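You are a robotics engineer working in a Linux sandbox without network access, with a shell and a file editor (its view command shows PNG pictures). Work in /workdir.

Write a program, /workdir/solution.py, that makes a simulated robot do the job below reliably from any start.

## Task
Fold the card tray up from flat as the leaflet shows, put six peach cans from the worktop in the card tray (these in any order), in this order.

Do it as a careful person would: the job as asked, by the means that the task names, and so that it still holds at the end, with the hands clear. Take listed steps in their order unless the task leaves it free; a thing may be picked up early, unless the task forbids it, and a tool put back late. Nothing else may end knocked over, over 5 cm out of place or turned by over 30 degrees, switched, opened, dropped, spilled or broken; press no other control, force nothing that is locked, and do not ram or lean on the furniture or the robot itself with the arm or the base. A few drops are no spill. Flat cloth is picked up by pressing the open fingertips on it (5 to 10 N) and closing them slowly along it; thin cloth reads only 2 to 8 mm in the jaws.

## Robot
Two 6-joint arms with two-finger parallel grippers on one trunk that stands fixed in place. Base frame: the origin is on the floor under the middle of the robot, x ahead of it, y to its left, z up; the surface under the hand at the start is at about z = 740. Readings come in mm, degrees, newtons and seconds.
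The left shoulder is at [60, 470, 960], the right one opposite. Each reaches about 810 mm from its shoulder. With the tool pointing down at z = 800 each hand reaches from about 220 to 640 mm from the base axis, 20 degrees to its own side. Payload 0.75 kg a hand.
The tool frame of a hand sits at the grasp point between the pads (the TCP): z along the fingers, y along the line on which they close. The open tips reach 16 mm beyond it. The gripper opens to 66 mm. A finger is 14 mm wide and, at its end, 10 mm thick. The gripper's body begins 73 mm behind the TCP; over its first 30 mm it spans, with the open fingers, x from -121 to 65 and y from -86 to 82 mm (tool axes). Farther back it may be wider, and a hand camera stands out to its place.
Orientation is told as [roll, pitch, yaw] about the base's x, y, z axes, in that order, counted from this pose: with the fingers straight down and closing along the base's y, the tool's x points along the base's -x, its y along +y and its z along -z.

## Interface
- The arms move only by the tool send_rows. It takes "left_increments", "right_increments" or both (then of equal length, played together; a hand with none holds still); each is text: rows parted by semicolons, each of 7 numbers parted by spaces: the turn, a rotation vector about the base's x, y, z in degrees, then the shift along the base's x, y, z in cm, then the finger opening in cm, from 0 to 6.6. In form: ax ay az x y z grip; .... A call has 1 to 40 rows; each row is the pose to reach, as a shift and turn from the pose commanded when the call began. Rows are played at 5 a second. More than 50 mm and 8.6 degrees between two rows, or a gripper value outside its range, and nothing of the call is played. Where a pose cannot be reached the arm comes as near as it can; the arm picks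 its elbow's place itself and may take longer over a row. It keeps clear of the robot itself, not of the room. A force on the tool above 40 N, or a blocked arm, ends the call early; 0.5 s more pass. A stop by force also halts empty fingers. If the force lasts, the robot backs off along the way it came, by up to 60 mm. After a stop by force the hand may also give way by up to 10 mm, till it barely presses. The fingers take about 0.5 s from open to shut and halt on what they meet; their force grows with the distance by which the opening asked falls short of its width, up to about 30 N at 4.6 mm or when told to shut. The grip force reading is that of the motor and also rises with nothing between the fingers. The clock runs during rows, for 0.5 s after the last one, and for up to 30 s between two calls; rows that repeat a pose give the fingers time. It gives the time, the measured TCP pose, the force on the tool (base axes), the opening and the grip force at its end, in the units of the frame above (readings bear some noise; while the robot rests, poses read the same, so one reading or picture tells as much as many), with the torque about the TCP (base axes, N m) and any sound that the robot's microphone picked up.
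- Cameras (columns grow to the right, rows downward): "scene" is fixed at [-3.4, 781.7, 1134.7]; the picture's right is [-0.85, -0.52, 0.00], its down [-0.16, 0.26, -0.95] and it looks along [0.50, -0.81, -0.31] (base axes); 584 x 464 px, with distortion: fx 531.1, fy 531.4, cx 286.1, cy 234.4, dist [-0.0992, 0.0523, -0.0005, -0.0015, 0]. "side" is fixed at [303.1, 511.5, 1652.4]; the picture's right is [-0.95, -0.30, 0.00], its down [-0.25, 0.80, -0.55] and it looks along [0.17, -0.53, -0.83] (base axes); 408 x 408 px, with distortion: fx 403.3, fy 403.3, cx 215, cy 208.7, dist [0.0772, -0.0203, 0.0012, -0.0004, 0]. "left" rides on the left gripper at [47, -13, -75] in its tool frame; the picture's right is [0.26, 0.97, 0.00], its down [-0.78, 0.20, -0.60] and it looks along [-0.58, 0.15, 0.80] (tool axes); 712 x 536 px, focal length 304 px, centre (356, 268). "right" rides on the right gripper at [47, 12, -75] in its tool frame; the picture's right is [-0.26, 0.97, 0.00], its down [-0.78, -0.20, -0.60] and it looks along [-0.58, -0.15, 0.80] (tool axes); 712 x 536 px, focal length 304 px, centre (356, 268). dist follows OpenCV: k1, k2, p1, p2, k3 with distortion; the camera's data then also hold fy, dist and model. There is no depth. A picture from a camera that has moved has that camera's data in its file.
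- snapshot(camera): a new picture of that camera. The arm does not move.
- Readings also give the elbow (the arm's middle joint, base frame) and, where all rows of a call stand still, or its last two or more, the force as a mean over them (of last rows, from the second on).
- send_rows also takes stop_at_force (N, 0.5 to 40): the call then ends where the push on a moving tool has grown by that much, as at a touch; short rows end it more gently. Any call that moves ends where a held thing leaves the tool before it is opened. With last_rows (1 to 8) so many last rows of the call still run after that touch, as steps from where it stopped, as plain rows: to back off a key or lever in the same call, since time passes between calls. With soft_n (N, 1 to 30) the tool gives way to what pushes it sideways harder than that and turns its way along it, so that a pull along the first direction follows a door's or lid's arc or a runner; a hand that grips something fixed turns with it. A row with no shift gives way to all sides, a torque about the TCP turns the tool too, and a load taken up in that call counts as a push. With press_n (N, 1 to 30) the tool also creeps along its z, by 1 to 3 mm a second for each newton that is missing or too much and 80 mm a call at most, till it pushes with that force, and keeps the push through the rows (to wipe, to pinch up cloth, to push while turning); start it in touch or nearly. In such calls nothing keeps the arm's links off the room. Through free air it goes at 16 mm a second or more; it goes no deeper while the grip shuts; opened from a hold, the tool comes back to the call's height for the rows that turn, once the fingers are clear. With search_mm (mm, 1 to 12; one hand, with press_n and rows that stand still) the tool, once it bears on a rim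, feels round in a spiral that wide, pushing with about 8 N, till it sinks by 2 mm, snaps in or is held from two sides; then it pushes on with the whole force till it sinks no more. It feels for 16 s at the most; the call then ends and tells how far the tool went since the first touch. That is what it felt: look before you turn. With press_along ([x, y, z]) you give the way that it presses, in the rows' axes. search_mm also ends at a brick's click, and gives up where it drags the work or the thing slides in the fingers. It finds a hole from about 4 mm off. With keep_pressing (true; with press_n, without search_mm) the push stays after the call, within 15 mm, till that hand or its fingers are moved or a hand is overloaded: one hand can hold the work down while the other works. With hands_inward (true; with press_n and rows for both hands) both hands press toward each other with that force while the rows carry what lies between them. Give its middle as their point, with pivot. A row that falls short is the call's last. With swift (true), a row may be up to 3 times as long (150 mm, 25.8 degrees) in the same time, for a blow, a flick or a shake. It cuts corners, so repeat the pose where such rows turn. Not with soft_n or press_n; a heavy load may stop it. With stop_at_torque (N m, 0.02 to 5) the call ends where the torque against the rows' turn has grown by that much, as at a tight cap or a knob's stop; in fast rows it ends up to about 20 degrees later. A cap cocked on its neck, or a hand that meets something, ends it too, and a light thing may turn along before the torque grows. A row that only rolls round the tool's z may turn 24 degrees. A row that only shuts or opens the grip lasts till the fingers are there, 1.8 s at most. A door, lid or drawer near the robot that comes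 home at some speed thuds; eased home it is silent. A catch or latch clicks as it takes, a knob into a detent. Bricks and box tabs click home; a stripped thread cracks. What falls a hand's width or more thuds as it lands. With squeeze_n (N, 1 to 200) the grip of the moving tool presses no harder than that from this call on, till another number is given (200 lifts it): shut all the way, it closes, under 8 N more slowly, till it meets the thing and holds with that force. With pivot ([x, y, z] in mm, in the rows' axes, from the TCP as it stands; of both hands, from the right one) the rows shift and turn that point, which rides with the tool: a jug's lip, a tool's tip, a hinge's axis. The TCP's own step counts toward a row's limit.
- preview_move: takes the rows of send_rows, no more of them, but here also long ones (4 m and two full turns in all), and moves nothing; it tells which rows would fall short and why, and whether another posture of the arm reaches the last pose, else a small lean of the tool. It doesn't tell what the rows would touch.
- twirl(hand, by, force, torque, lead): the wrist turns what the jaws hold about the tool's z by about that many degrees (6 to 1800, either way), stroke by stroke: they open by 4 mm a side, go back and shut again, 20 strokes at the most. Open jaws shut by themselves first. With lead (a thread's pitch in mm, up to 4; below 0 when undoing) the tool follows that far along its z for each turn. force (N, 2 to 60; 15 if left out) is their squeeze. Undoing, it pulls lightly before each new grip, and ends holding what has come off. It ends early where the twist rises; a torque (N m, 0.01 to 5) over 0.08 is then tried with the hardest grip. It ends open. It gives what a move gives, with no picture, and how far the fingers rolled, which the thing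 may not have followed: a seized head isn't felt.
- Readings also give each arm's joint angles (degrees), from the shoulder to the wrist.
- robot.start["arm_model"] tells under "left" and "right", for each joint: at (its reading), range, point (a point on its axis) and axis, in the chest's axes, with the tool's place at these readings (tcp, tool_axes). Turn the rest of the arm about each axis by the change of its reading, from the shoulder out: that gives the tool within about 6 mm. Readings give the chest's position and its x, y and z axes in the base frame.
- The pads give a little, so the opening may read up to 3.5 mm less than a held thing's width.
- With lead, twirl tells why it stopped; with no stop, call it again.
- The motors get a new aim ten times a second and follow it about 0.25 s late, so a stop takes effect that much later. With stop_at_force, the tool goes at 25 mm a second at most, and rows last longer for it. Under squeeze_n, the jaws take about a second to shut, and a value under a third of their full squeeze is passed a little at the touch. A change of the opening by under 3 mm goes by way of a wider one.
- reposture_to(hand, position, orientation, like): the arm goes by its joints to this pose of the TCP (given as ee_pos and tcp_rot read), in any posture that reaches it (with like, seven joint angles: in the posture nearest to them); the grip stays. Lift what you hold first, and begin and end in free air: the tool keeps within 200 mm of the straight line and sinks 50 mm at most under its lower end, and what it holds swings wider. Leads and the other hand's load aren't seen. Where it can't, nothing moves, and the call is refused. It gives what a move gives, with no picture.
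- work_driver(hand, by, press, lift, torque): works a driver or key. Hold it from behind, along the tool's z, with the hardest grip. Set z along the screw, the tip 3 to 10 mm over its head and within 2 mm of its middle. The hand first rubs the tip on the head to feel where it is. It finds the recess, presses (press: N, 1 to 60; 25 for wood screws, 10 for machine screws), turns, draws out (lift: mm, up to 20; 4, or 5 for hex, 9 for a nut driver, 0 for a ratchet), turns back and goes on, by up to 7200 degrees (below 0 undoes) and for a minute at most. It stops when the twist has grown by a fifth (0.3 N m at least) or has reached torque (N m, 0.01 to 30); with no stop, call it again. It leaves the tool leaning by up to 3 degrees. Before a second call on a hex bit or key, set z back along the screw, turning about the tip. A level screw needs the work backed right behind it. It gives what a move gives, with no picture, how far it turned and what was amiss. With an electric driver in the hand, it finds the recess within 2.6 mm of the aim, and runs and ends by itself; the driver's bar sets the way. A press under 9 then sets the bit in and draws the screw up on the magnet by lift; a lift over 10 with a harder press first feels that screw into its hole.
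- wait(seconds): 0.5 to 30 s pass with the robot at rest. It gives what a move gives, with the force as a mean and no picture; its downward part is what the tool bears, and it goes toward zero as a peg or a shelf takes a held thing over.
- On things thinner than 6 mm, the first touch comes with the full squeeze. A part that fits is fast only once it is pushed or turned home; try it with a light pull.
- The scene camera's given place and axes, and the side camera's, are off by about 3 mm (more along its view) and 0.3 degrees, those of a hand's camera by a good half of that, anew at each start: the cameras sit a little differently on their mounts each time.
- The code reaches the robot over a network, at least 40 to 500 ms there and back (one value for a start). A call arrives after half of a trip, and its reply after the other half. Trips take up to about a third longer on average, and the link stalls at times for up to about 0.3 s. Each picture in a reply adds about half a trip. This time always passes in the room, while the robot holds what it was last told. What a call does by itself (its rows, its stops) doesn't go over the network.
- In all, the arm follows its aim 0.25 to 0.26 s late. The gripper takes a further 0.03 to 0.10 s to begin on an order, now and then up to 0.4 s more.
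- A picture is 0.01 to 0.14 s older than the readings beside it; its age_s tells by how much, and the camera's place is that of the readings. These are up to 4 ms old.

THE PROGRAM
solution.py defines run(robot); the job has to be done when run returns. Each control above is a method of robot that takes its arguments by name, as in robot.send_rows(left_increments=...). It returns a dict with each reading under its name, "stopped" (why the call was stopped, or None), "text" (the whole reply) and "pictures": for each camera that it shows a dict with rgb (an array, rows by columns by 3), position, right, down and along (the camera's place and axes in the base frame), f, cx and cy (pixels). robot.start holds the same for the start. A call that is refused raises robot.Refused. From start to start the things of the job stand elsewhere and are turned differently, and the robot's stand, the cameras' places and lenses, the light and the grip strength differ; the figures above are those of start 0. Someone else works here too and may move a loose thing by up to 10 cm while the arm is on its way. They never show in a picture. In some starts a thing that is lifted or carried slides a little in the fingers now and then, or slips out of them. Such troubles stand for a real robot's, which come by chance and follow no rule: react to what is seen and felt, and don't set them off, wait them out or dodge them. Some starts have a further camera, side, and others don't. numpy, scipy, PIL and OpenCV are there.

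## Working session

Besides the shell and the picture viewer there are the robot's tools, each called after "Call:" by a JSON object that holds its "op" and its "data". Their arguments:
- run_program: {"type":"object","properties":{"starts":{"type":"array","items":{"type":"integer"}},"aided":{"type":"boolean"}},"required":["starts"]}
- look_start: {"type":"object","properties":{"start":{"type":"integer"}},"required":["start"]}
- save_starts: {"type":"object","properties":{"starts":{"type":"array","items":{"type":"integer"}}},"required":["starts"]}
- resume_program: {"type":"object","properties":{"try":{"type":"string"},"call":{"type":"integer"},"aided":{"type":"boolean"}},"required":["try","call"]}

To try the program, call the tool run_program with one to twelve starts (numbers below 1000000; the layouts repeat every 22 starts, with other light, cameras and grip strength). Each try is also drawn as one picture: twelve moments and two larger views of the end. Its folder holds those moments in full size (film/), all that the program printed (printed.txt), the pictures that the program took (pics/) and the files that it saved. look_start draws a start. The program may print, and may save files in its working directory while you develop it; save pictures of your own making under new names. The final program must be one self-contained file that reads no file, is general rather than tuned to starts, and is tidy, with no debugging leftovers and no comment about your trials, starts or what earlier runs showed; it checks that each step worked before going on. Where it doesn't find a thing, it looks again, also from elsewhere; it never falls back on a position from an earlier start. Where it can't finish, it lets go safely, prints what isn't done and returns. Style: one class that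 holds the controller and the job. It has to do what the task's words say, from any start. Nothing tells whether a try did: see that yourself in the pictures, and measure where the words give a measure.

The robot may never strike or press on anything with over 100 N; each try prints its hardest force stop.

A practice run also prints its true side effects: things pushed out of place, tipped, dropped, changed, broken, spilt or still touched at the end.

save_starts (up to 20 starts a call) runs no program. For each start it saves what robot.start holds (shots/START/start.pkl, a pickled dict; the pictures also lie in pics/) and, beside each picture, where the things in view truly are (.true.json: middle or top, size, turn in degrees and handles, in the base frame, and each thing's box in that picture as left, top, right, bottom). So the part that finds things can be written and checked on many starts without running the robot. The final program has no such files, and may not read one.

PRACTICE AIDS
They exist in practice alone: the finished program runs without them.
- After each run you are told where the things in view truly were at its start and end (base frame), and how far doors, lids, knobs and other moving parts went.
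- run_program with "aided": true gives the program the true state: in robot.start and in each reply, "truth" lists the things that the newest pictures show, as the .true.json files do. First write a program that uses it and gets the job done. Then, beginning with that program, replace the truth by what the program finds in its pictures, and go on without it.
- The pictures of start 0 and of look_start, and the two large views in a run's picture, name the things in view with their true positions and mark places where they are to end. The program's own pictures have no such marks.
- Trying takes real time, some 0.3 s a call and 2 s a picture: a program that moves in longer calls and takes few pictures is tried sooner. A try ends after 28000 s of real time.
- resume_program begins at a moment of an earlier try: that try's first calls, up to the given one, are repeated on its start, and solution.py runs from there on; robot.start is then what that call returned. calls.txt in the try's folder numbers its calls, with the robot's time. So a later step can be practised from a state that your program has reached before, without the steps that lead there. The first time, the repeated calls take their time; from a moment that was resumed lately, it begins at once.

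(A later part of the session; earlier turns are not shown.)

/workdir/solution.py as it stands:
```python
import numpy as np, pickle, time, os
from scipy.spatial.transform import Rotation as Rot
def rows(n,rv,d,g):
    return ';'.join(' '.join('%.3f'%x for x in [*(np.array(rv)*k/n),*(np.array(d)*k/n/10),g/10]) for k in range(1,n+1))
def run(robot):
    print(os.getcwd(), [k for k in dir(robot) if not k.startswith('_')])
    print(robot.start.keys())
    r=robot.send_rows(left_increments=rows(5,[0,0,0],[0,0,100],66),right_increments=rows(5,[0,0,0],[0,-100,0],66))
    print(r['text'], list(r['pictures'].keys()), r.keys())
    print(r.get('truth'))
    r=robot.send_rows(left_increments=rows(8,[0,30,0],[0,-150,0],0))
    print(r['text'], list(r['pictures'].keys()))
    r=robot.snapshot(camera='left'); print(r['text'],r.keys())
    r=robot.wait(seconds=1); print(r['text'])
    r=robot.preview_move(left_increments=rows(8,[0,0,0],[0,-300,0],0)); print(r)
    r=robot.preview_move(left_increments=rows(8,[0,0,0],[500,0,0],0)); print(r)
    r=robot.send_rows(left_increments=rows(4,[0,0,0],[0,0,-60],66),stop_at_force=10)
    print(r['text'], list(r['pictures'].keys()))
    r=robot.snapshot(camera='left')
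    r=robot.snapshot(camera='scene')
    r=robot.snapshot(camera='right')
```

View /workdir/runs/003_start0/film.png

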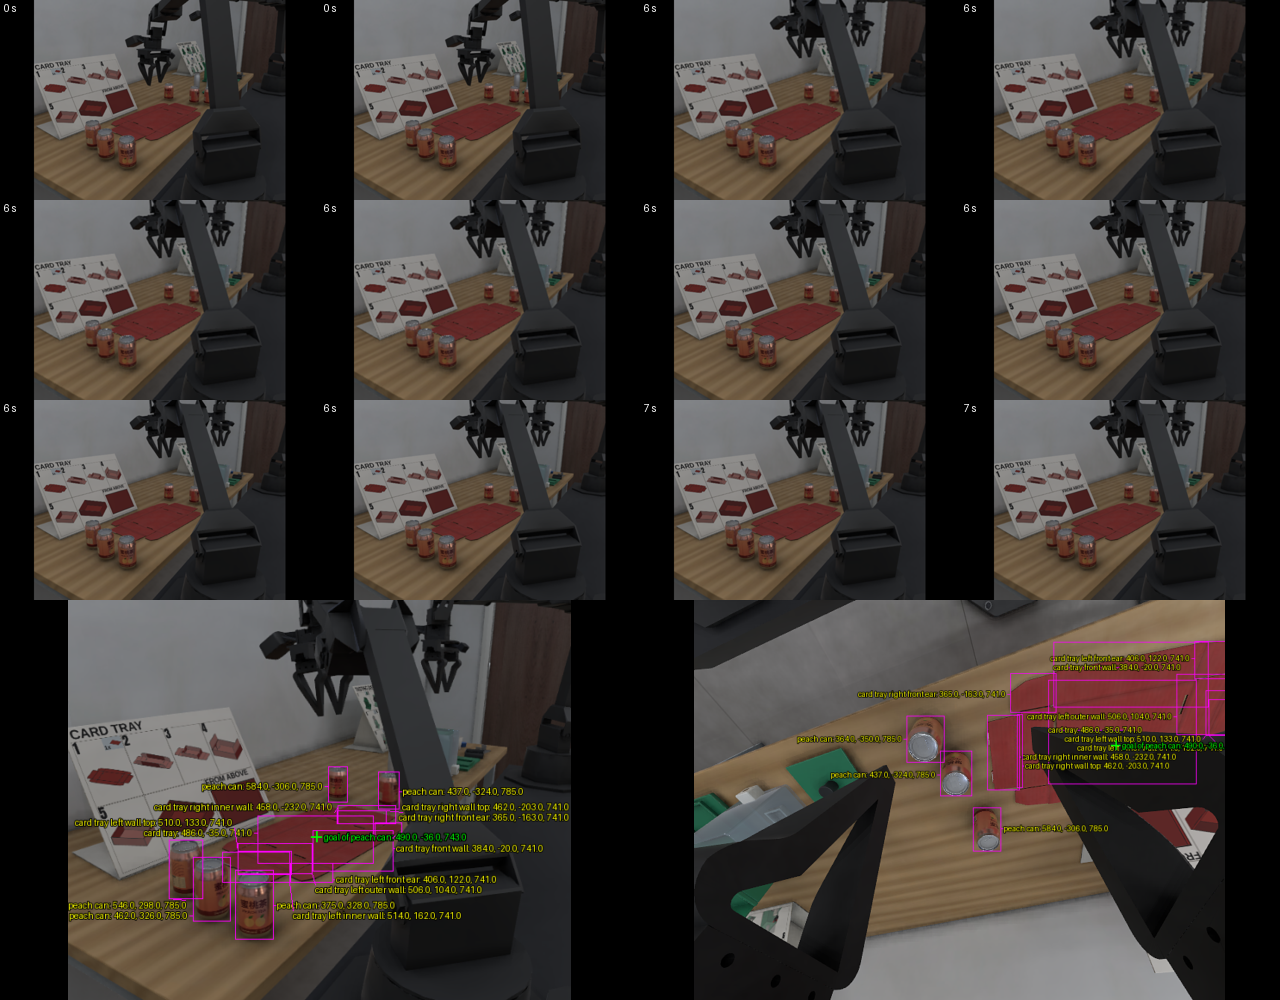

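```bash
cd /workdir; cat > tools/lib.py <<'E'
import numpy as np, pickle, time, os, cv2
from scipy.spatial.transform import Rotation as Rot
np.set_printoptions(precision=1,suppress=True,linewidth=200)
R0=np.diag([-1.,1,-1]); SG={'left':1,'right':-1}
QLO=np.array([-175,-104,2,-175,-105,-175.]); QHI=np.array([175,70,178,175,126,175.])
def rot(axis,deg):
    a=np.asarray(axis,float); return Rot.from_rotvec(a/np.linalg.norm(a)*np.radians(deg)).as_matrix()
def Rx(d): c,s=np.cos(np.radians(d)),np.sin(np.radians(d)); return np.array([[1,0,0],[0,c,-s],[0,s,c]])
def Ry(d): c,s=np.cos(np.radians(d)),np.sin(np.radians(d)); return np.array([[c,0,s],[0,1,0],[-s,0,c]])
def Rz(d): c,s=np.cos(np.radians(d)),np.sin(np.radians(d)); return np.array([[c,-s,0],[s,c,0],[0,0,1]])
def rpy(a): return Rz(a[2])@Ry(a[1])@Rx(a[0])@R0
def rv(R): return np.degrees(Rot.from_matrix(R).as_rotvec())
def unrv(v): return Rot.from_rotvec(np.radians(v)).as_matrix()
def unit(v): v=np.asarray(v,float); return v/np.linalg.norm(v)
def wrap(a): return (a+180)%360-180
RT=np.array([[0,0,1],[0,1,0],[-1,0,0.]])
def fk(h,q,full=False):
    s=SG[h]; S=np.array([60,470*s,960.])
    A=Rz(-s*q[0])@Ry(q[1]); E=S+A@[60,0,300]
    B=A@Ry(q[2]-90); W=E+B@[300,0,0]
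    C=B@Rx(-s*q[3])@Ry(q[4])@Rx(-s*q[5])
    p=W+C@[199.7,0,0]
    return (p,C@RT,E,W) if full else (p,C@RT)
L1=np.hypot(60,300); A1=np.degrees(np.arctan2(60,300))
def ik(h,p,R,near=None):
    s=SG[h]; W=p-199.7*R[:,2]-[60,470*s,960.]
    r=np.hypot(W[0],W[1]); D=np.hypot(r,W[2])
    c=(D*D-L1*L1-9e4)/(2*L1*300)
    if abs(c)>1: return None
    b=np.arccos(c); el=np.arctan2(r,W[2])-np.arctan2(300*np.sin(b),L1+300*np.cos(b))
    q=[-s*np.degrees(np.arctan2(W[1],W[0])),np.degrees(el)-A1,np.degrees(b)+A1]
    M=(Rz(-s*q[0])@Ry(q[1]+q[2]-90)).T@R@RT.T
    a=np.degrees(np.arctan2(M[1,0],-M[2,0])); b=np.degrees(np.arccos(np.clip(M[0,0],-1,1))); c=np.degrees(np.arctan2(M[0,1],M[0,2]))
    o=[np.array(q+[-s*a,b,-s*c]),np.array(q+[wrap(-s*a+180),-b,wrap(-s*c+180)])]
    if near is None: return o[0]
    return min(o,key=lambda x:np.abs(x-near).sum())
def margin(q): return -99 if q is None else min((q-QLO).min(),(QHI-q).min(),q[2]-22)
def tool(z,y):
    z=unit(z); y=np.asarray(y,float); y=unit(y-z*(y@z)); return np.column_stack([np.cross(y,z),y,z])
def proj(p,P):
    d=np.asarray(P,float)-p['position']; zz=d@p['along']
    x=d@p['right']/zz; y=d@p['down']/zz
    if 'dist' in p:
        k1,k2,p1,p2,k3=p['dist']; r2=x*x+y*y; s=1+k1*r2+k2*r2*r2+k3*r2**3
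        x,y=x*s+2*p1*x*y+p2*(r2+2*x*x), y*s+p1*(r2+2*y*y)+2*p2*x*y
    return np.stack([p['f']*x+p['cx'],p.get('fy',p['f'])*y+p['cy']],-1)
class Bot:
    def __init__(s,robot,state=None):
        s.r=robot; s.rd=robot.start; s.log=[]; s.n=0; s.truth={}; s.note(robot.start)
        s.cmd={h:s.pose(h) for h in SG}; s.g={h:float(np.clip(s.rd[h+'_grip_width'],0,66)) for h in SG}
        if state:
            st=pickle.load(open(state,'rb')); s.cmd=st['cmd']; s.g=st['g']; s.truth={**st['truth'],**s.truth}; s.n=st['n']
    def note(s,r):
        for t in r.get('truth',[]) or []:
            if t['name']!='peach can': s.truth[t['name'].replace('card tray ','')]=t
        if 'left_ee_pos' in r: s.rd=r
    def save(s,name=None):
        pickle.dump(dict(cmd=s.cmd,g=s.g,truth=s.truth,n=s.n),open(f'state{s.n}.pkl','wb')); print('STATE',s.n,name or '')
    def pose(s,h): return np.array(s.rd[h+'_ee_pos'],float),rpy(s.rd[h+'_tcp_rot'])
    def q(s,h): return np.delete(np.array(s.rd[h+'_joint angles'],float),2)
    def F(s,h): return np.array(s.rd[h+'_wrist_force'])
    def play(s,paths,**kw):
        n=max(len(v) for v in paths.values())
        for i in range(0,n,40):
            a={}; end={}
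            for h,P in paths.items():
                P=(P+[P[-1]]*n)[:n][i:i+40]; p0,Rr=s.cmd[h]
                a[h+'_increments']=';'.join(' '.join('%.3f'%x for x in [*rv(R@Rr.T),*((p-p0)/10),g/10]) for p,R,g in P); end[h]=P[-1]
            r=s.r.send_rows(**a,**kw); s.n+=1; s.note(r)
            odd=[l for l in r['text'].split('\n') if not l.startswith(('time','left_','right_','chest','left joints','right joints'))]
            if odd or r['stopped']: print('  !!',s.n,odd,r['stopped'])
            for h in paths:
                s.g[h]=end[h][2]
                s.cmd[h]=s.pose(h) if (r['stopped'] or any(l.startswith(h+' hand') for l in odd)) else end[h][:2]
            if r['stopped']: return False
        return True
    def line(s,h,pts,v=20,w=6,start=None):
        p0,R_=start[:2] if start else s.cmd[h]; g0=start[2] if start else s.g[h]; out=[]
        for p,R,g in pts:
            p=p0 if p is None else np.asarray(p,float); R=R_ if R is None else R; g=g0 if g is None else g
            d=rv(R@R_.T); n=int(max(1,np.ceil(np.linalg.norm(p-p0)/v),np.ceil(np.linalg.norm(d)/w)))
            out+=[(p0+(p-p0)*k/n,unrv(d*k/n)@R_,g) for k in range(1,n+1)]
            p0,R_,g0=p,R,g
        return out
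    def joint(s,h,p,R,g=None,v=35,w=7.5):
        q0=ik(h,*s.cmd[h],near=s.q(h)); q1=ik(h,np.asarray(p,float),R)
        assert margin(q1)>0,(h,p,q1)
        g=s.g[h] if g is None else g
        for n in range(1,200):
            P=[fk(h,q0+(q1-q0)*k/n) for k in range(n+1)]
            if all(np.linalg.norm(a[0]-b[0])<v and np.linalg.norm(rv(a[1]@b[1].T))<w for a,b in zip(P,P[1:])): break
        return [(p,R,g) for p,R in P[1:]]
    def mv(s,h,p=None,R=None,g=None,v=20,w=6,hold=0,**kw):
        P=s.line(h,[(p,R,g)],v,w); return s.play({h:P+[P[-1]]*hold},**kw)
    def snap(s,*cams):
        o=[]
        for c in cams:
            r=s.r.snapshot(camera=c); s.n+=1; s.note(r); p=r['pictures'][c]; o.append(p)
            pickle.dump(dict(pic=p,rd={k:v for k,v in s.rd.items() if k not in('pictures','truth')},truth=r.get('truth'),cmd=s.cmd),open(f'snap{s.n:03d}_{c}.pkl','wb'))
        return o
    def wait(s,t): r=s.r.wait(seconds=t); s.n+=1; s.note(r)
    def show(s,h,tag=''):
        p,R=s.pose(h); print(f'{s.n} t={s.rd["time"]} {tag} {h} p',p,'cmd-p',s.cmd[h][0]-p,'dR',rv(s.cmd[h][1]@R.T),'F',s.F(h),'g',s.rd[h+'_grip_width'])
    def angles(s,tag=''):
        ab=lambda k:''.join(w[0] for w in k.split()).upper()
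        print(s.n,tag,'tray',s.truth['card tray']['centre'],s.truth['card tray']['yaw'],s.truth['card tray'].get('tilt'),' '.join(f"{ab(k)}={t['now']:.0f}" for k,t in sorted(s.truth.items()) if 'now' in t))
    def tray(s):
        t=s.truth['card tray']; yaw=(t['yaw']+90+90)%180-90
        return np.array([*t['centre'][:2],740.]),Rz(yaw)
E
cat > tools/t1.py <<'E'
import sys; sys.path.insert(0,'tools')
from lib import *
for s in range(0,40,5):
    d=pickle.load(open(f'shots/{s}/start.pkl','rb'))
    for h in SG:
        q=np.delete(d['arm_model'][h]['at'],2); p,R=fk(h,q)
        print(p-d[h+'_ee_pos'],rv(R@rpy(d[h+'_tcp_rot']).T),ik(h,p,R)-q)
p,R=fk('left',[45.3,45.9,16.2,9.6,125.7,50.5]); print(p,rv(R@rpy([0.3,11.2,0.3]).T))
E
python3 tools/t1.py
```

```text
[ 0.3 -0.2 -0. ] [ 0.  -0.  -0.1] [-0. -0.  0. -0. -0. -0.]
[ 0.1  0.2 -0.2] [-0.   0.   0.1] [ 0. -0.  0.  0.  0.  0.]
[ 0.1 -0.3 -0.1] [-0.   0.1 -0. ] [-0. -0.  0.  0.  0.  0.]
[ 0.2  0.4 -0.1] [0.  0.  0.1] [ 0. -0.  0. -0.  0.  0.]
[-0.1 -0.5 -0.2] [-0.   0.1 -0. ] [ 0.  0.  0. -0. -0.  0.]
[0.1 0.4 0.1] [ 0.  -0.   0.1] [-0.  0. -0.  0.  0. -0.]
[ 0.1 -0.4 -0. ] [ 0.   0.  -0.1] [ 0. -0. -0.  0.  0. -0.]
[ 0.1  0.4 -0.1] [-0.   0.1  0.1] [-0. -0. -0.  0.  0. -0.]
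[ 0.2 -0.3 -0.1] [ 0.   0.1 -0. ] [-0. -0.  0. -0. -0. -0.]
[0.2 0.2 0.3] [0. 0. 0.] [ 0. -0.  0.  0. -0.  0.]
[ 0.2 -0.3  0. ] [-0.  0. -0.] [-0.  0. -0. -0.  0. -0.]
[ 0.1  0.5 -0.5] [0.  0.1 0.1] [ 0. -0.  0.  0. -0.  0.]
[ 0.1 -0.3 -0. ] [-0.   0.1 -0. ] [ 0. -0.  0. -0.  0.  0.]
[ 0.1  0.5 -0. ] [0.  0.1 0. ] [ 0.  0. -0.  0.  0. -0.]
[ 0.2 -0.4 -0.2] [-0.   0.1 -0. ] [ 0. -0.  0. -0. -0. -0.]
[ 0.4  0.5 -0.2] [0.  0.1 0.1] [ 0.  0.  0. -0. -0. -0.]
[ 388.4   99.7 1070.2] [ 0.   0.1 -0.2]
```

```bash
cd /workdir; cat > mk.sh <<'E'
#!/bin/bash
cat /workdir/tools/lib.py $(ls /workdir/tools/lib2.py 2>/dev/null) "$1" > /workdir/solution.py
E
chmod +x mk.sh; mkdir -p exp; cat > exp/e1.py <<'E'
def run(robot):
    b=Bot(robot); o,T=b.tray(); print(o)
    # blank from above
    b.play({'left':b.joint('left',[330,230,950],rpy([0,0,-20]),0),'right':b.joint('right',[330,-280,950],rpy([0,0,20]),0)})
    b.snap('left','right')
    for p,a in [([380,90,860],[0,12,0]),([400,60,810],[0,10,-10]),([380,100,900],[-10,0,-70]),([400,140,830],[0,0,-100])]:
        b.play({'left':b.joint('left',p,rpy(a),0)}); b.show('left'); b.snap('left')
    b.play({'left':b.joint('left',[400,200,920],rpy([0,0,0]),0)})
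    for p,a in [([380,-140,860],[0,12,0]),([400,-140,810],[0,10,20]),([380,-160,900],[10,0,70])]:
        b.play({'right':b.joint('right',p,rpy(a),0)}); b.show('right'); b.snap('right')
    # the left gripper seen by the right
    b.play({'right':b.joint('right',[380,-100,900],tool([0,.8,-.6],[-1,0,0]),66)}); b.show('right')
    for yaw,g in [(0,0),(0,66),(-90,0),(-90,66)]:
        b.play({'left':b.joint('left',[380,80,900],rpy([0,0,yaw]),g)}); b.show('left'); b.snap('right','left')
    b.play({'left':b.joint('left',[395,10,925],rpy([-15,0,-90]),20)}); b.show('left'); b.snap('right')
    b.play({'left':b.joint('left',[395,10,925],rpy([-15,0,0]),20)}); b.show('left'); b.snap('right','scene','side')
E
./mk.sh exp/e1.py
```

```text
(no output)
```

Call:
{"op": "run_program", "data": {"starts": [9], "aided": true}}

```text
start 9: the program crashed; ended at 29 s after 31 calls; force stops 0; side effects: none; picture: runs/004_start9/film.png
truly, at the start (base frame, mm): card tray middle [405.0, -49.0, 741.0], turned -80.0 degrees; peach can middle [563.0, 243.0, 785.0], turned -9.0 degrees; card tray inside top [409.0, -48.0, 743.0], turned -80.0 degrees; peach can middle [401.0, -318.0, 785.0], turned -46.0 degrees; peach can middle [326.0, 300.0, 785.0], turned -140.0 degrees; peach can middle [573.0, -323.0, 785.0], turned -133.0 degrees; peach can middle [415.0, 282.0, 785.0], turned -85.0 degrees; peach can middle [303.0, -346.0, 785.0], turned -117.0 degrees; card tray right front ear middle [330.0, -209.0, 741.0], turned to 0.0 degrees (shut 90.0, open 0.0); card tray right outer wall middle [430.0, -187.0, 741.0], turned to 0.0 degrees (shut 90.0, open 0.0); card tray right wall top middle [435.0, -216.0, 741.0], turned to 0.0 degrees (shut 90.0,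 open 0.0); card tray right inner wall middle [440.0, -245.0, 741.0], turned to 0.0 degrees (shut 90.0, open 0.0); card tray front wall middle [304.0, -67.0, 741.0], turned to 0.0 degrees (shut 90.0, open 0.0); card tray right back ear middle [531.0, -173.0, 741.0], turned to 0.0 degrees (shut 90.0, open 0.0); card tray left wall top middle [375.0, 118.0, 741.0], turned to 0.0 degrees (shut 90.0, open 0.0); card tray left inner wall middle [370.0, 147.0, 741.0], turned to 0.0 degrees (shut 90.0, open 0.0)
truly, at the end (base frame, mm): card tray middle [405.0, -49.0, 741.0], turned -80.0 degrees; peach can middle [563.0, 243.0, 785.0], turned -9.0 degrees; card tray inside top [409.0, -48.0, 743.0], turned -80.0 degrees; peach can middle [401.0, -318.0, 785.0], turned -46.0 degrees; peach can middle [326.0, 300.0, 785.0], turned -140.0 degrees; peach can middle [573.0, -323.0, 785.0], turned -133.0 degrees; peach can middle [415.0, 282.0, 785.0], turned -85.0 degrees; peach can middle [303.0, -346.0, 785.0], turned -117.0 degrees; card tray left outer wall middle [380.0, 89.0, 741.0], turned to 0.0 degrees (shut 90.0, open 0.0); card tray left wall top middle [375.0, 118.0, 741.0], turned to 0.0 degrees (shut 90.0, open 0.0); card tray left inner wall middle [370.0, 147.0, 741.0], turned to 0.0 degrees (shut 90.0, open 0.0); card tray front wall middle [304.0, -67.0, 741.0], turned to 0.0 degrees (shut 90.0, open 0.0); card tray right outer wall middle [430.0, -187.0, 741.0], turned to 0.0 degrees (shut 90.0, open 0.0); card tray left front ear middle [279.0, 75.0, 741.0], turned to 0.0 degrees (shut 90.0, open 0.0); card tray left back ear middle [480.0, 111.0, 741.0], turned to 0.0 degrees (shut 90.0, open 0.0); card tray right front ear middle [330.0, -209.0, 741.0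], turned to 0.0 degrees (shut 90.0, open 0.0)
truly, parts that move: card tray right front ear turns from 90 (shut) to 0 (open) degrees: 0 at the start, 0 to 0 on the way, 0 at the end; card tray right outer wall turns from 90 (shut) to 0 (open) degrees: 0 at the start, 0 to 0 on the way, 0 at the end; card tray right wall top turns from 90 (shut) to 0 (open) degrees: 0 at the start, 0 to 0 on the way, 0 at the end; card tray right inner wall turns from 90 (shut) to 0 (open) degrees: 0 at the start, 0 to 0 on the way, 0 at the end; card tray front wall turns from 90 (shut) to 0 (open) degrees: 0 at the start, 0 to 0 on the way, 0 at the end; card tray right back ear turns from 90 (shut) to 0 (open) degrees: 0 at the start, 0 to 0 on the way, 0 at the end; card tray left wall top turns from 90 (shut) to 0 (open) degrees: 0 at the start, 0 to 0 on the way, 0 at the end; card tray left inner wall turns from 90 (shut) to 0 (open) degrees: 0 at the start, 0 to 0 on the way, 0 at the end
[405. -49. 740.]
4 t=3.7  left p [380.1  94.  862.6] cmd-p [-0.1 -4.  -2.6] dR [ 0.2  0.6 -0. ] F [-6.4  5.6  0.4] g 0.1
6 t=4.8  left p [397.9  63.9 813.1] cmd-p [ 2.1 -3.9 -3.1] dR [ 0.3 -0.1 -0.7] F [-5.7  6.8  0.8] g 0.1
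8 t=7.4  left p [377.2 102.4 886.5] cmd-p [ 2.8 -2.4 13.5] dR [-1.1 -2.3 -0.3] F [ 6.2 -6.6 -0.3] g 0.1
10 t=9.1  left p [394.2 143.3 819.4] cmd-p [ 5.8 -3.3 10.6] dR [-1.1 -3.3 -0.1] F [ 5.8 -5.5 -2.2] g 0.1
13 t=14.4  right p [ 379.3 -144.9  861.4] cmd-p [ 0.7  4.9 -1.4] dR [-0.1  0.5 -0.2] F [-4.8 -4.4  0.7] g 0.0
15 t=15.8  right p [ 398.4 -142.9  811.8] cmd-p [ 1.6  2.9 -1.8] dR [-0.3 -0.3  0.7] F [-5.2 -5.5  0.6] g 0.0
17 t=18.0  right p [ 380.2 -159.6  889.4] cmd-p [-0.2 -0.4 10.6] dR [ 0.5 -2.1  0.5] F [ 5.1  5.9 -0.7] g 0.0
19 t=21.1  right p [ 378.  -100.   889.9] cmd-p [ 2.   0.  10.1] dR [ 0.8 -2.4 -1.2] F [ 5.2  3.  -3.5] g 65.8
20 t=22.5  left p [376.6  84.9 902.9] cmd-p [ 3.4 -4.9 -2.9] dR [ 0.6  0.  -0.1] F [-5.1  5.7 -0.1] g 0.1
23 t=24.0  left p [377.4  83.2 903.5] cmd-p [ 2.6 -3.2 -3.5] dR [ 0.4  0.1 -0.2] F [-3.1  3.3  0.2] g 66.0
26 t=27.4  left p [376.7  82.6 903.4] cmd-p [ 3.3 -2.6 -3.4] dR [ 0.2 -1.6 -0.4] F [-5.4  6.5 -0.8] g 0.0
29 t=29.1  left p [376.5  83.4 903.3] cmd-p [ 3.5 -3.4 -3.3] dR [-0.1 -1.7 -0.1] F [-5.6  5.5 -0.6] g 65.9
Traceback (most recent call last):
  File "solution.py", line 124, in run
    b.play({'left':b.joint('left',[395,10,925],rpy([-15,0,-90]),20)}); b.show('left'); b.snap('right')
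                   ~~~~~~~^^^^^^^^^^^^^^^^^^^^^^^^^^^^^^^^^^^^^^^^^
  File "solution.py", line 87, in joint
    assert margin(q1)>0,(h,p,q1)
           ^^^^^^^^^^^^
AssertionError: ('left', [395, 10, 925], None)
```

```bash
cd /workdir; cat > tools/mont.py <<'E'
import sys,glob,pickle,cv2,numpy as np,os
# usage: mont.py run cols scale [n1 n2 ... | cam]
run=sorted(glob.glob(f'/workdir/runs/{sys.argv[1]}*'))[-1] if sys.argv[1]!='L' else sorted(glob.glob('/workdir/runs/*'))[-1]
cols=int(sys.argv[2]); W=int(sys.argv[3]); sel=sys.argv[4:]
fs=sorted(glob.glob(run+'/snap*.pkl'),key=lambda f:int(os.path.basename(f)[4:].split('_')[0]))
if sel: fs=[f for f in fs if str(int(os.path.basename(f)[4:].split('_')[0])) in sel or f.split('_')[-1][:-4] in sel]
ims=[]
for f in fs:
    im=pickle.load(open(f,'rb'))['pic']['rgb'][...,::-1]
    im=(255*(im/255.)**0.65).astype(np.uint8)
    im=cv2.resize(im,(W,int(W*.76)),interpolation=cv2.INTER_AREA if W<600 else cv2.INTER_CUBIC)
    cv2.putText(im,os.path.basename(f)[4:-4],(4,16),0,.55,(0,255,255),2); ims.append(im)
while len(ims)%cols: ims.append(ims[0]*0)
cv2.imwrite('/workdir/v/a.png',np.vstack([np.hstack(ims[i:i+cols]) for i in range(0,len(ims),cols)]))
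E
python3 tools/mont.py 004 3 660 2 3 5 7 9 11 14 16 18; cp v/a.png v/b.png; python3 tools/mont.py 004 2 900 21 24 27 30
```

```text
(no output)
```

View /workdir/v/b.png

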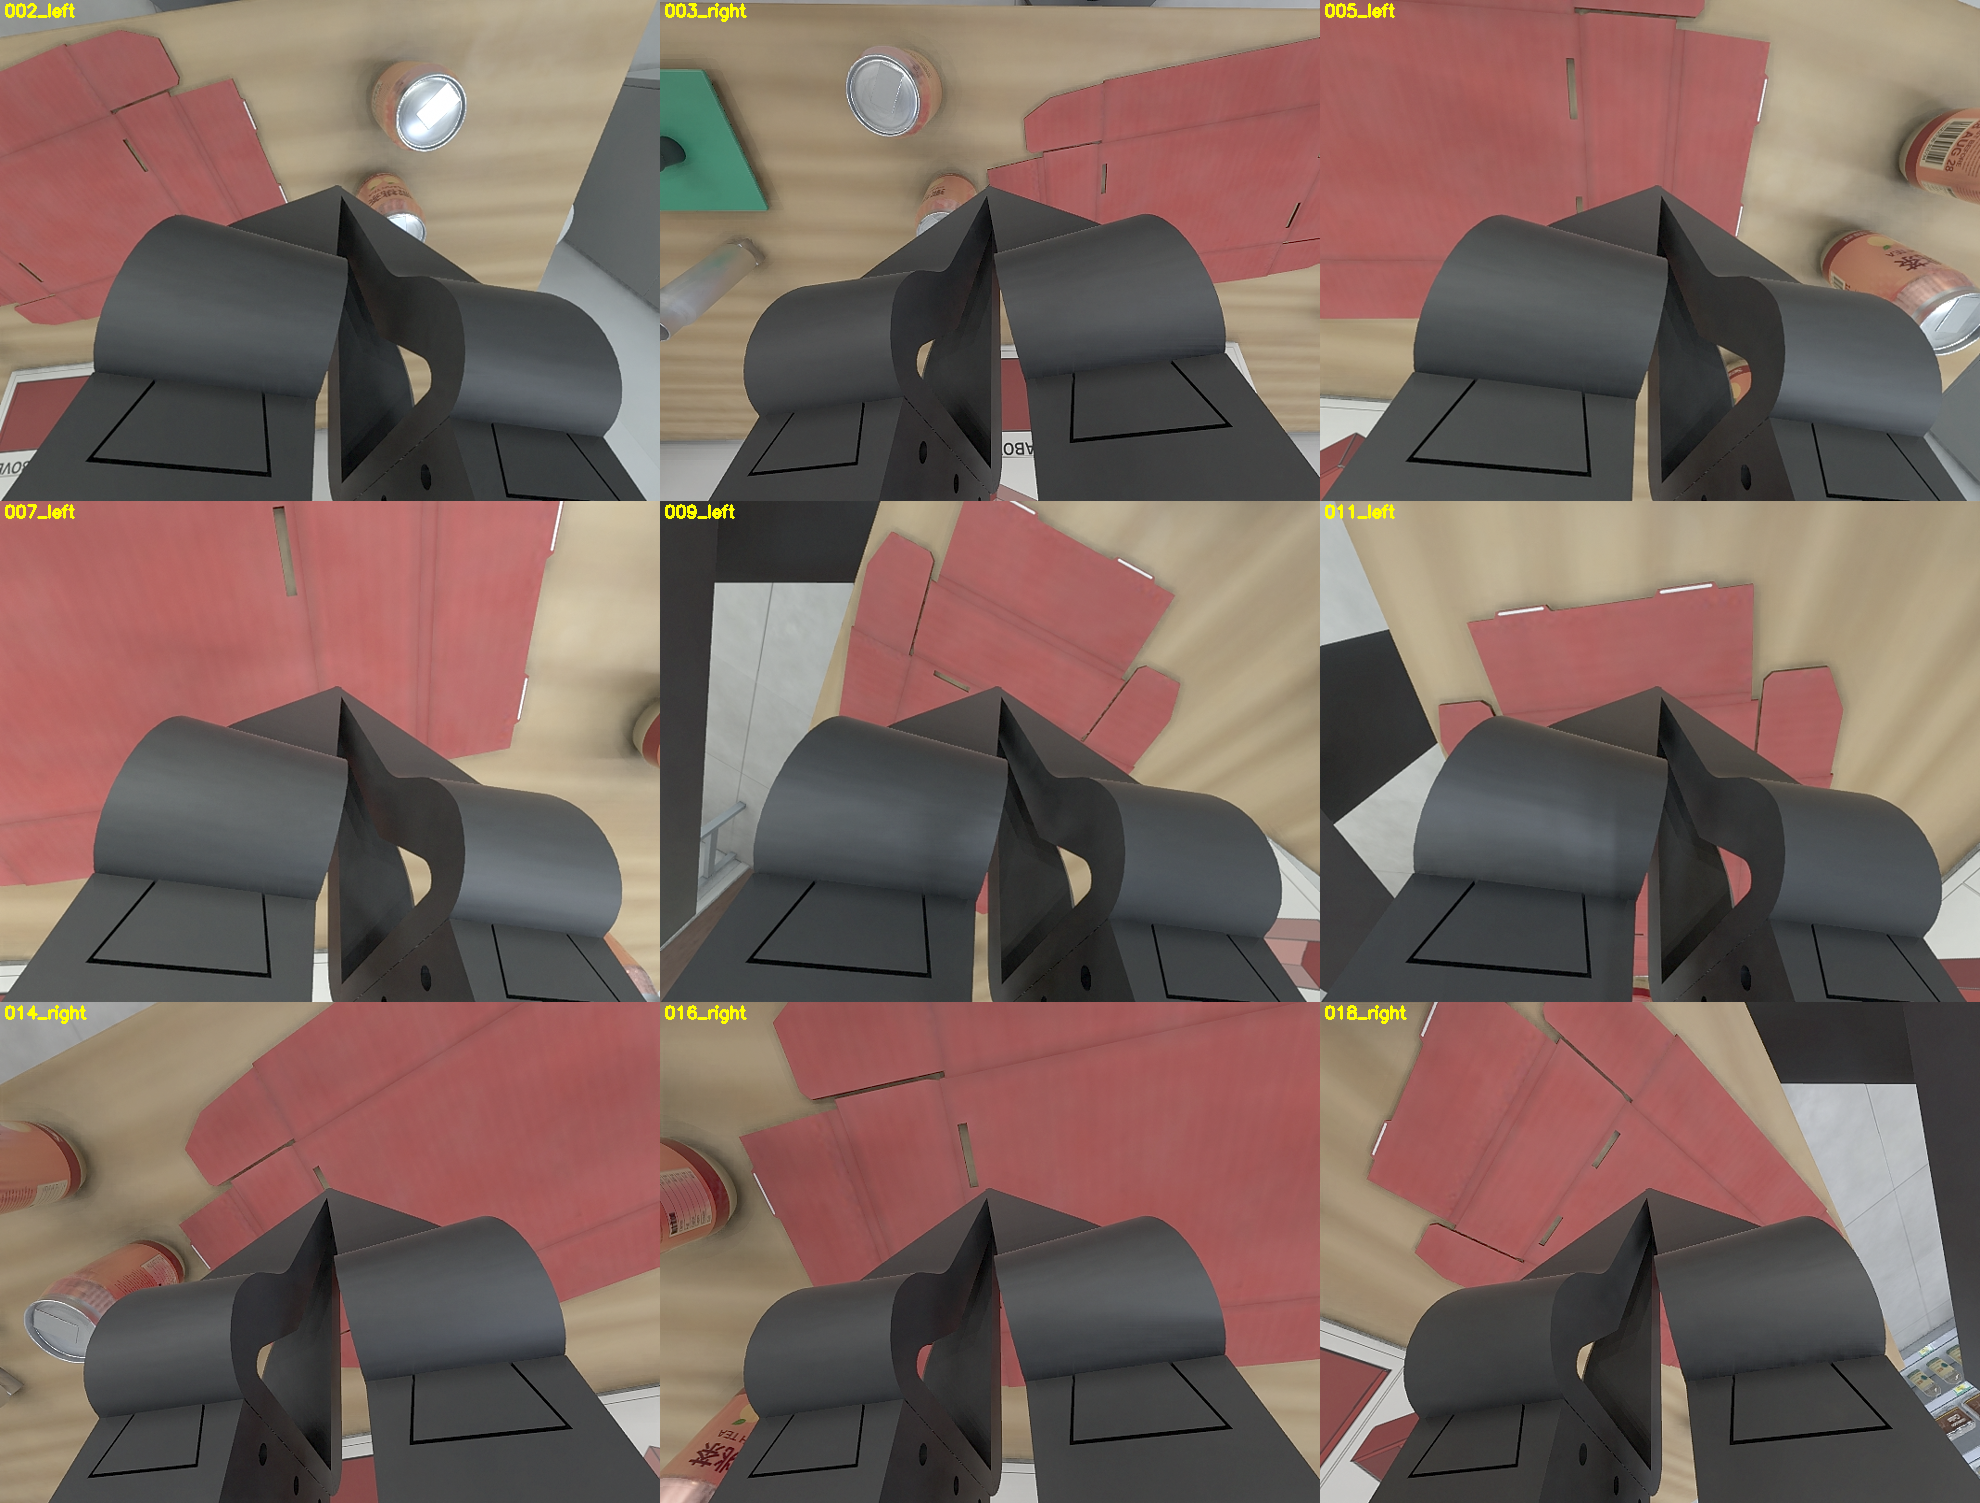

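View /workdir/v/a.png

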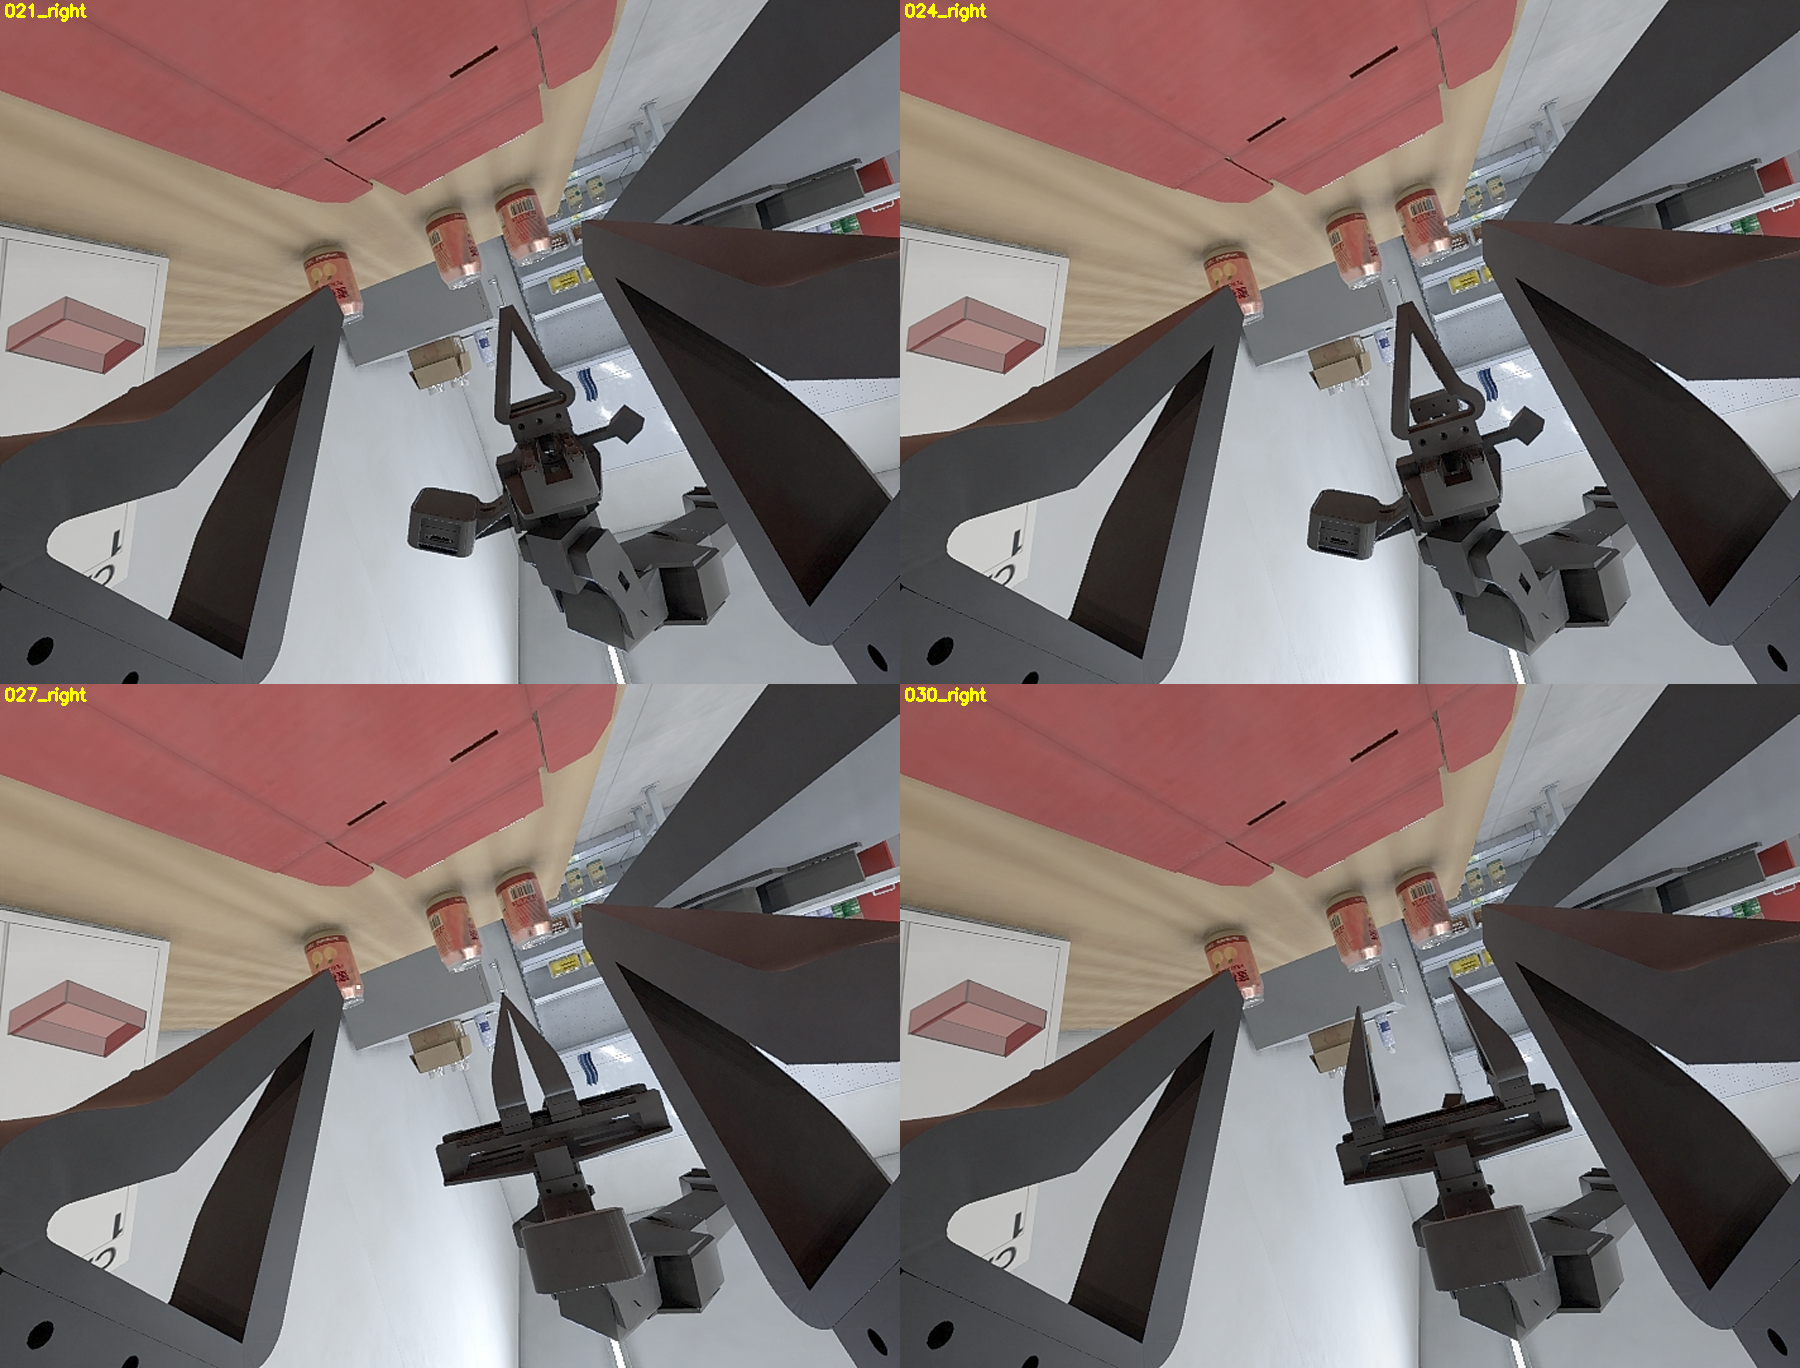

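```bash
cd /workdir; cat > tools/rect.py <<'E'
import sys; sys.path.insert(0,'tools')
from lib import *
def rect(p,o,yaw,xr,yr,s=3,z=742.5):
    X,Y=np.meshgrid(np.arange(xr[0],xr[1],1/s),np.arange(yr[0],yr[1],1/s),indexing='ij')
    P=np.stack([X,Y,0*X],-1)@Rz(yaw).T+[o[0],o[1],z]
    uv=proj(p,P).astype(np.float32)
    im=cv2.remap(p['rgb'][...,::-1],uv[...,0],uv[...,1],cv2.INTER_CUBIC)
    im=(255*(im/255.)**0.65).astype(np.uint8)
    for x in range(xr[0],xr[1],50):
        for y in range(yr[0],yr[1],50): cv2.drawMarker(im,(int((y-yr[0])*s),int((x-xr[0])*s)),(255,0,0),cv2.MARKER_CROSS,7)
    return im
if __name__=='__main__':
    L=lambda f:pickle.load(open('runs/004_start9/'+f,'rb'))['pic']
    a=rect(L('snap009_left.pkl'),(405,-49),10,(-150,150),(50,250))
    b=rect(L('snap002_left.pkl'),(405,-49),10,(-150,150),(50,250))
    c=rect(L('snap018_right.pkl'),(405,-49),10,(-150,150),(-250,-50))
    cv2.imwrite('v/a.png',np.hstack([a,b,c]))
E
python3 tools/rect.py
```

```text
(no output)
```

View /workdir/v/a.png

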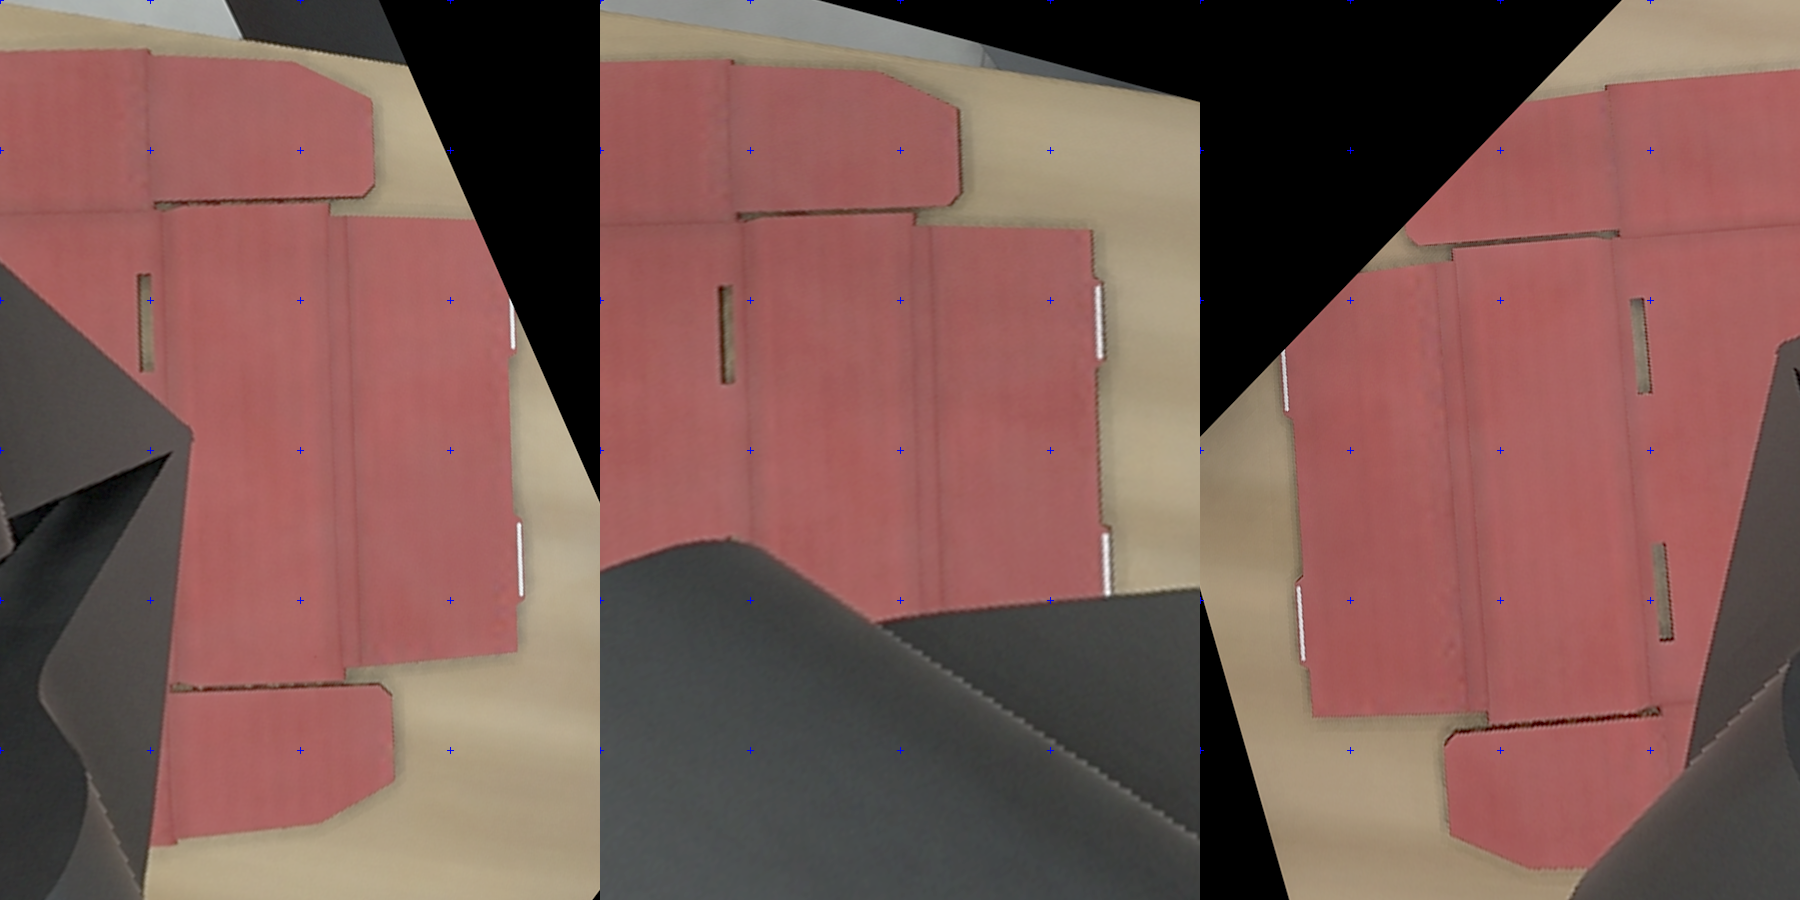

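```bash
cd /workdir; cat > exp/e2.py <<'E'
def run(robot):
    b=Bot(robot); o,T=b.tray()
    P=lambda x,y,z: o+T@[x,y,z]
    def tip(p,R,g,side): return p-R@[0,side*g/2,16]
    Rr=tool(T@[0.25,0.45,-1],T@[0,1,0]); Rl=tool(T@[0.1,-0.6,-1],T@[1,0,0])
    Rl=tool(T@[0.1,-0.6,-1],T@[-1,0,0]) if 0 else Rl
    pr=tip(P(0,-70,3),Rr,0,0); pl=tip(P(150,70,0),Rl,66,1)
    print(ik('right',pr,Rr),ik('left',pl,Rl))
    b.play({'right':b.joint('right',pr+[0,0,100],Rr,0),'left':b.joint('left',pl+[0,0,100],Rl,66)})
    for dz in [30,10,5,0,-5,-10,-15]:
        b.mv('right',pr+[0,0,dz],v=10); b.show('right',f'dz{dz}')
    b.mv('left',pl+[0,0,30]); b.snap('left')
    for dz in [10,5,0,-5]:
        b.mv('left',pl+[0,0,dz],v=10); b.show('left',f'dz{dz}')
    b.snap('left','scene'); b.angles(); b.save()
    for x in [140,130,120,110]:
        b.mv('left',tip(P(x,70,-5),Rl,66,1),v=5); b.show('left',f'x{x}')
    b.snap('left','scene'); b.angles(); b.save()
    for z in [5,15,25]:
        b.mv('left',tip(P(110,70,z),Rl,66,1),v=5); b.show('left',f'z{z}'); b.snap('left'); b.angles()
E
./mk.sh exp/e2.py; python3 - <<'E'
import sys; sys.path.insert(0,'tools')
from lib import *
T=Rz(10); o=np.array([405,-49,740.]); P=lambda x,y,z: o+T@[x,y,z]
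for z in ([0.1,-0.6,-1],[0.2,-0.7,-1],[0.,-1,-1],[0.3,-1,-1]):
  for y in (1,-1):
    Rl=tool(T@z,T@[y,0,0]); print(z,y,ik('left',P(150,70,0)-Rl@[0,33*y,16],Rl),ik('left',P(150,70,100)-Rl@[0,33*y,16],Rl))
E
```

```text
[0.1, -0.6, -1] 1 [ 38.4  53.4  71.   31.1  32.3 -63.4] [ 38.4  42.9  70.1  24.2  42.4 -54.7]
[0.1, -0.6, -1] -1 [ 38.4  53.4  71.   31.1  32.3 116.6] [ 38.4  42.9  70.1  24.2  42.4 125.3]
[0.2, -0.7, -1] 1 [ 39.   51.8  77.1  40.3  22.7 -71.7] [ 39.   40.5  77.1  28.   32.1 -58. ]
[0.2, -0.7, -1] -1 [ 39.   51.8  77.1  40.3  22.7 108.3] [ 39.   40.5  77.1  28.   32.1 122. ]
[0.0, -1, -1] 1 [ 33.5  54.   76.6  66.8  33.9 -99.3] [ 33.5  42.2  77.8  54.2  39.2 -83.7]
[0.0, -1, -1] -1 [33.5 54.  76.6 66.8 33.9 80.7] [33.5 42.2 77.8 54.2 39.2 96.3]
[0.3, -1, -1] 1 [  37.9   51.5   84.4   87.6   18.1 -117.4] [ 37.9  38.8  86.1  58.   21.5 -86. ]
[0.3, -1, -1] -1 [37.9 51.5 84.4 87.6 18.1 62.6] [37.9 38.8 86.1 58.  21.5 94. ]
```

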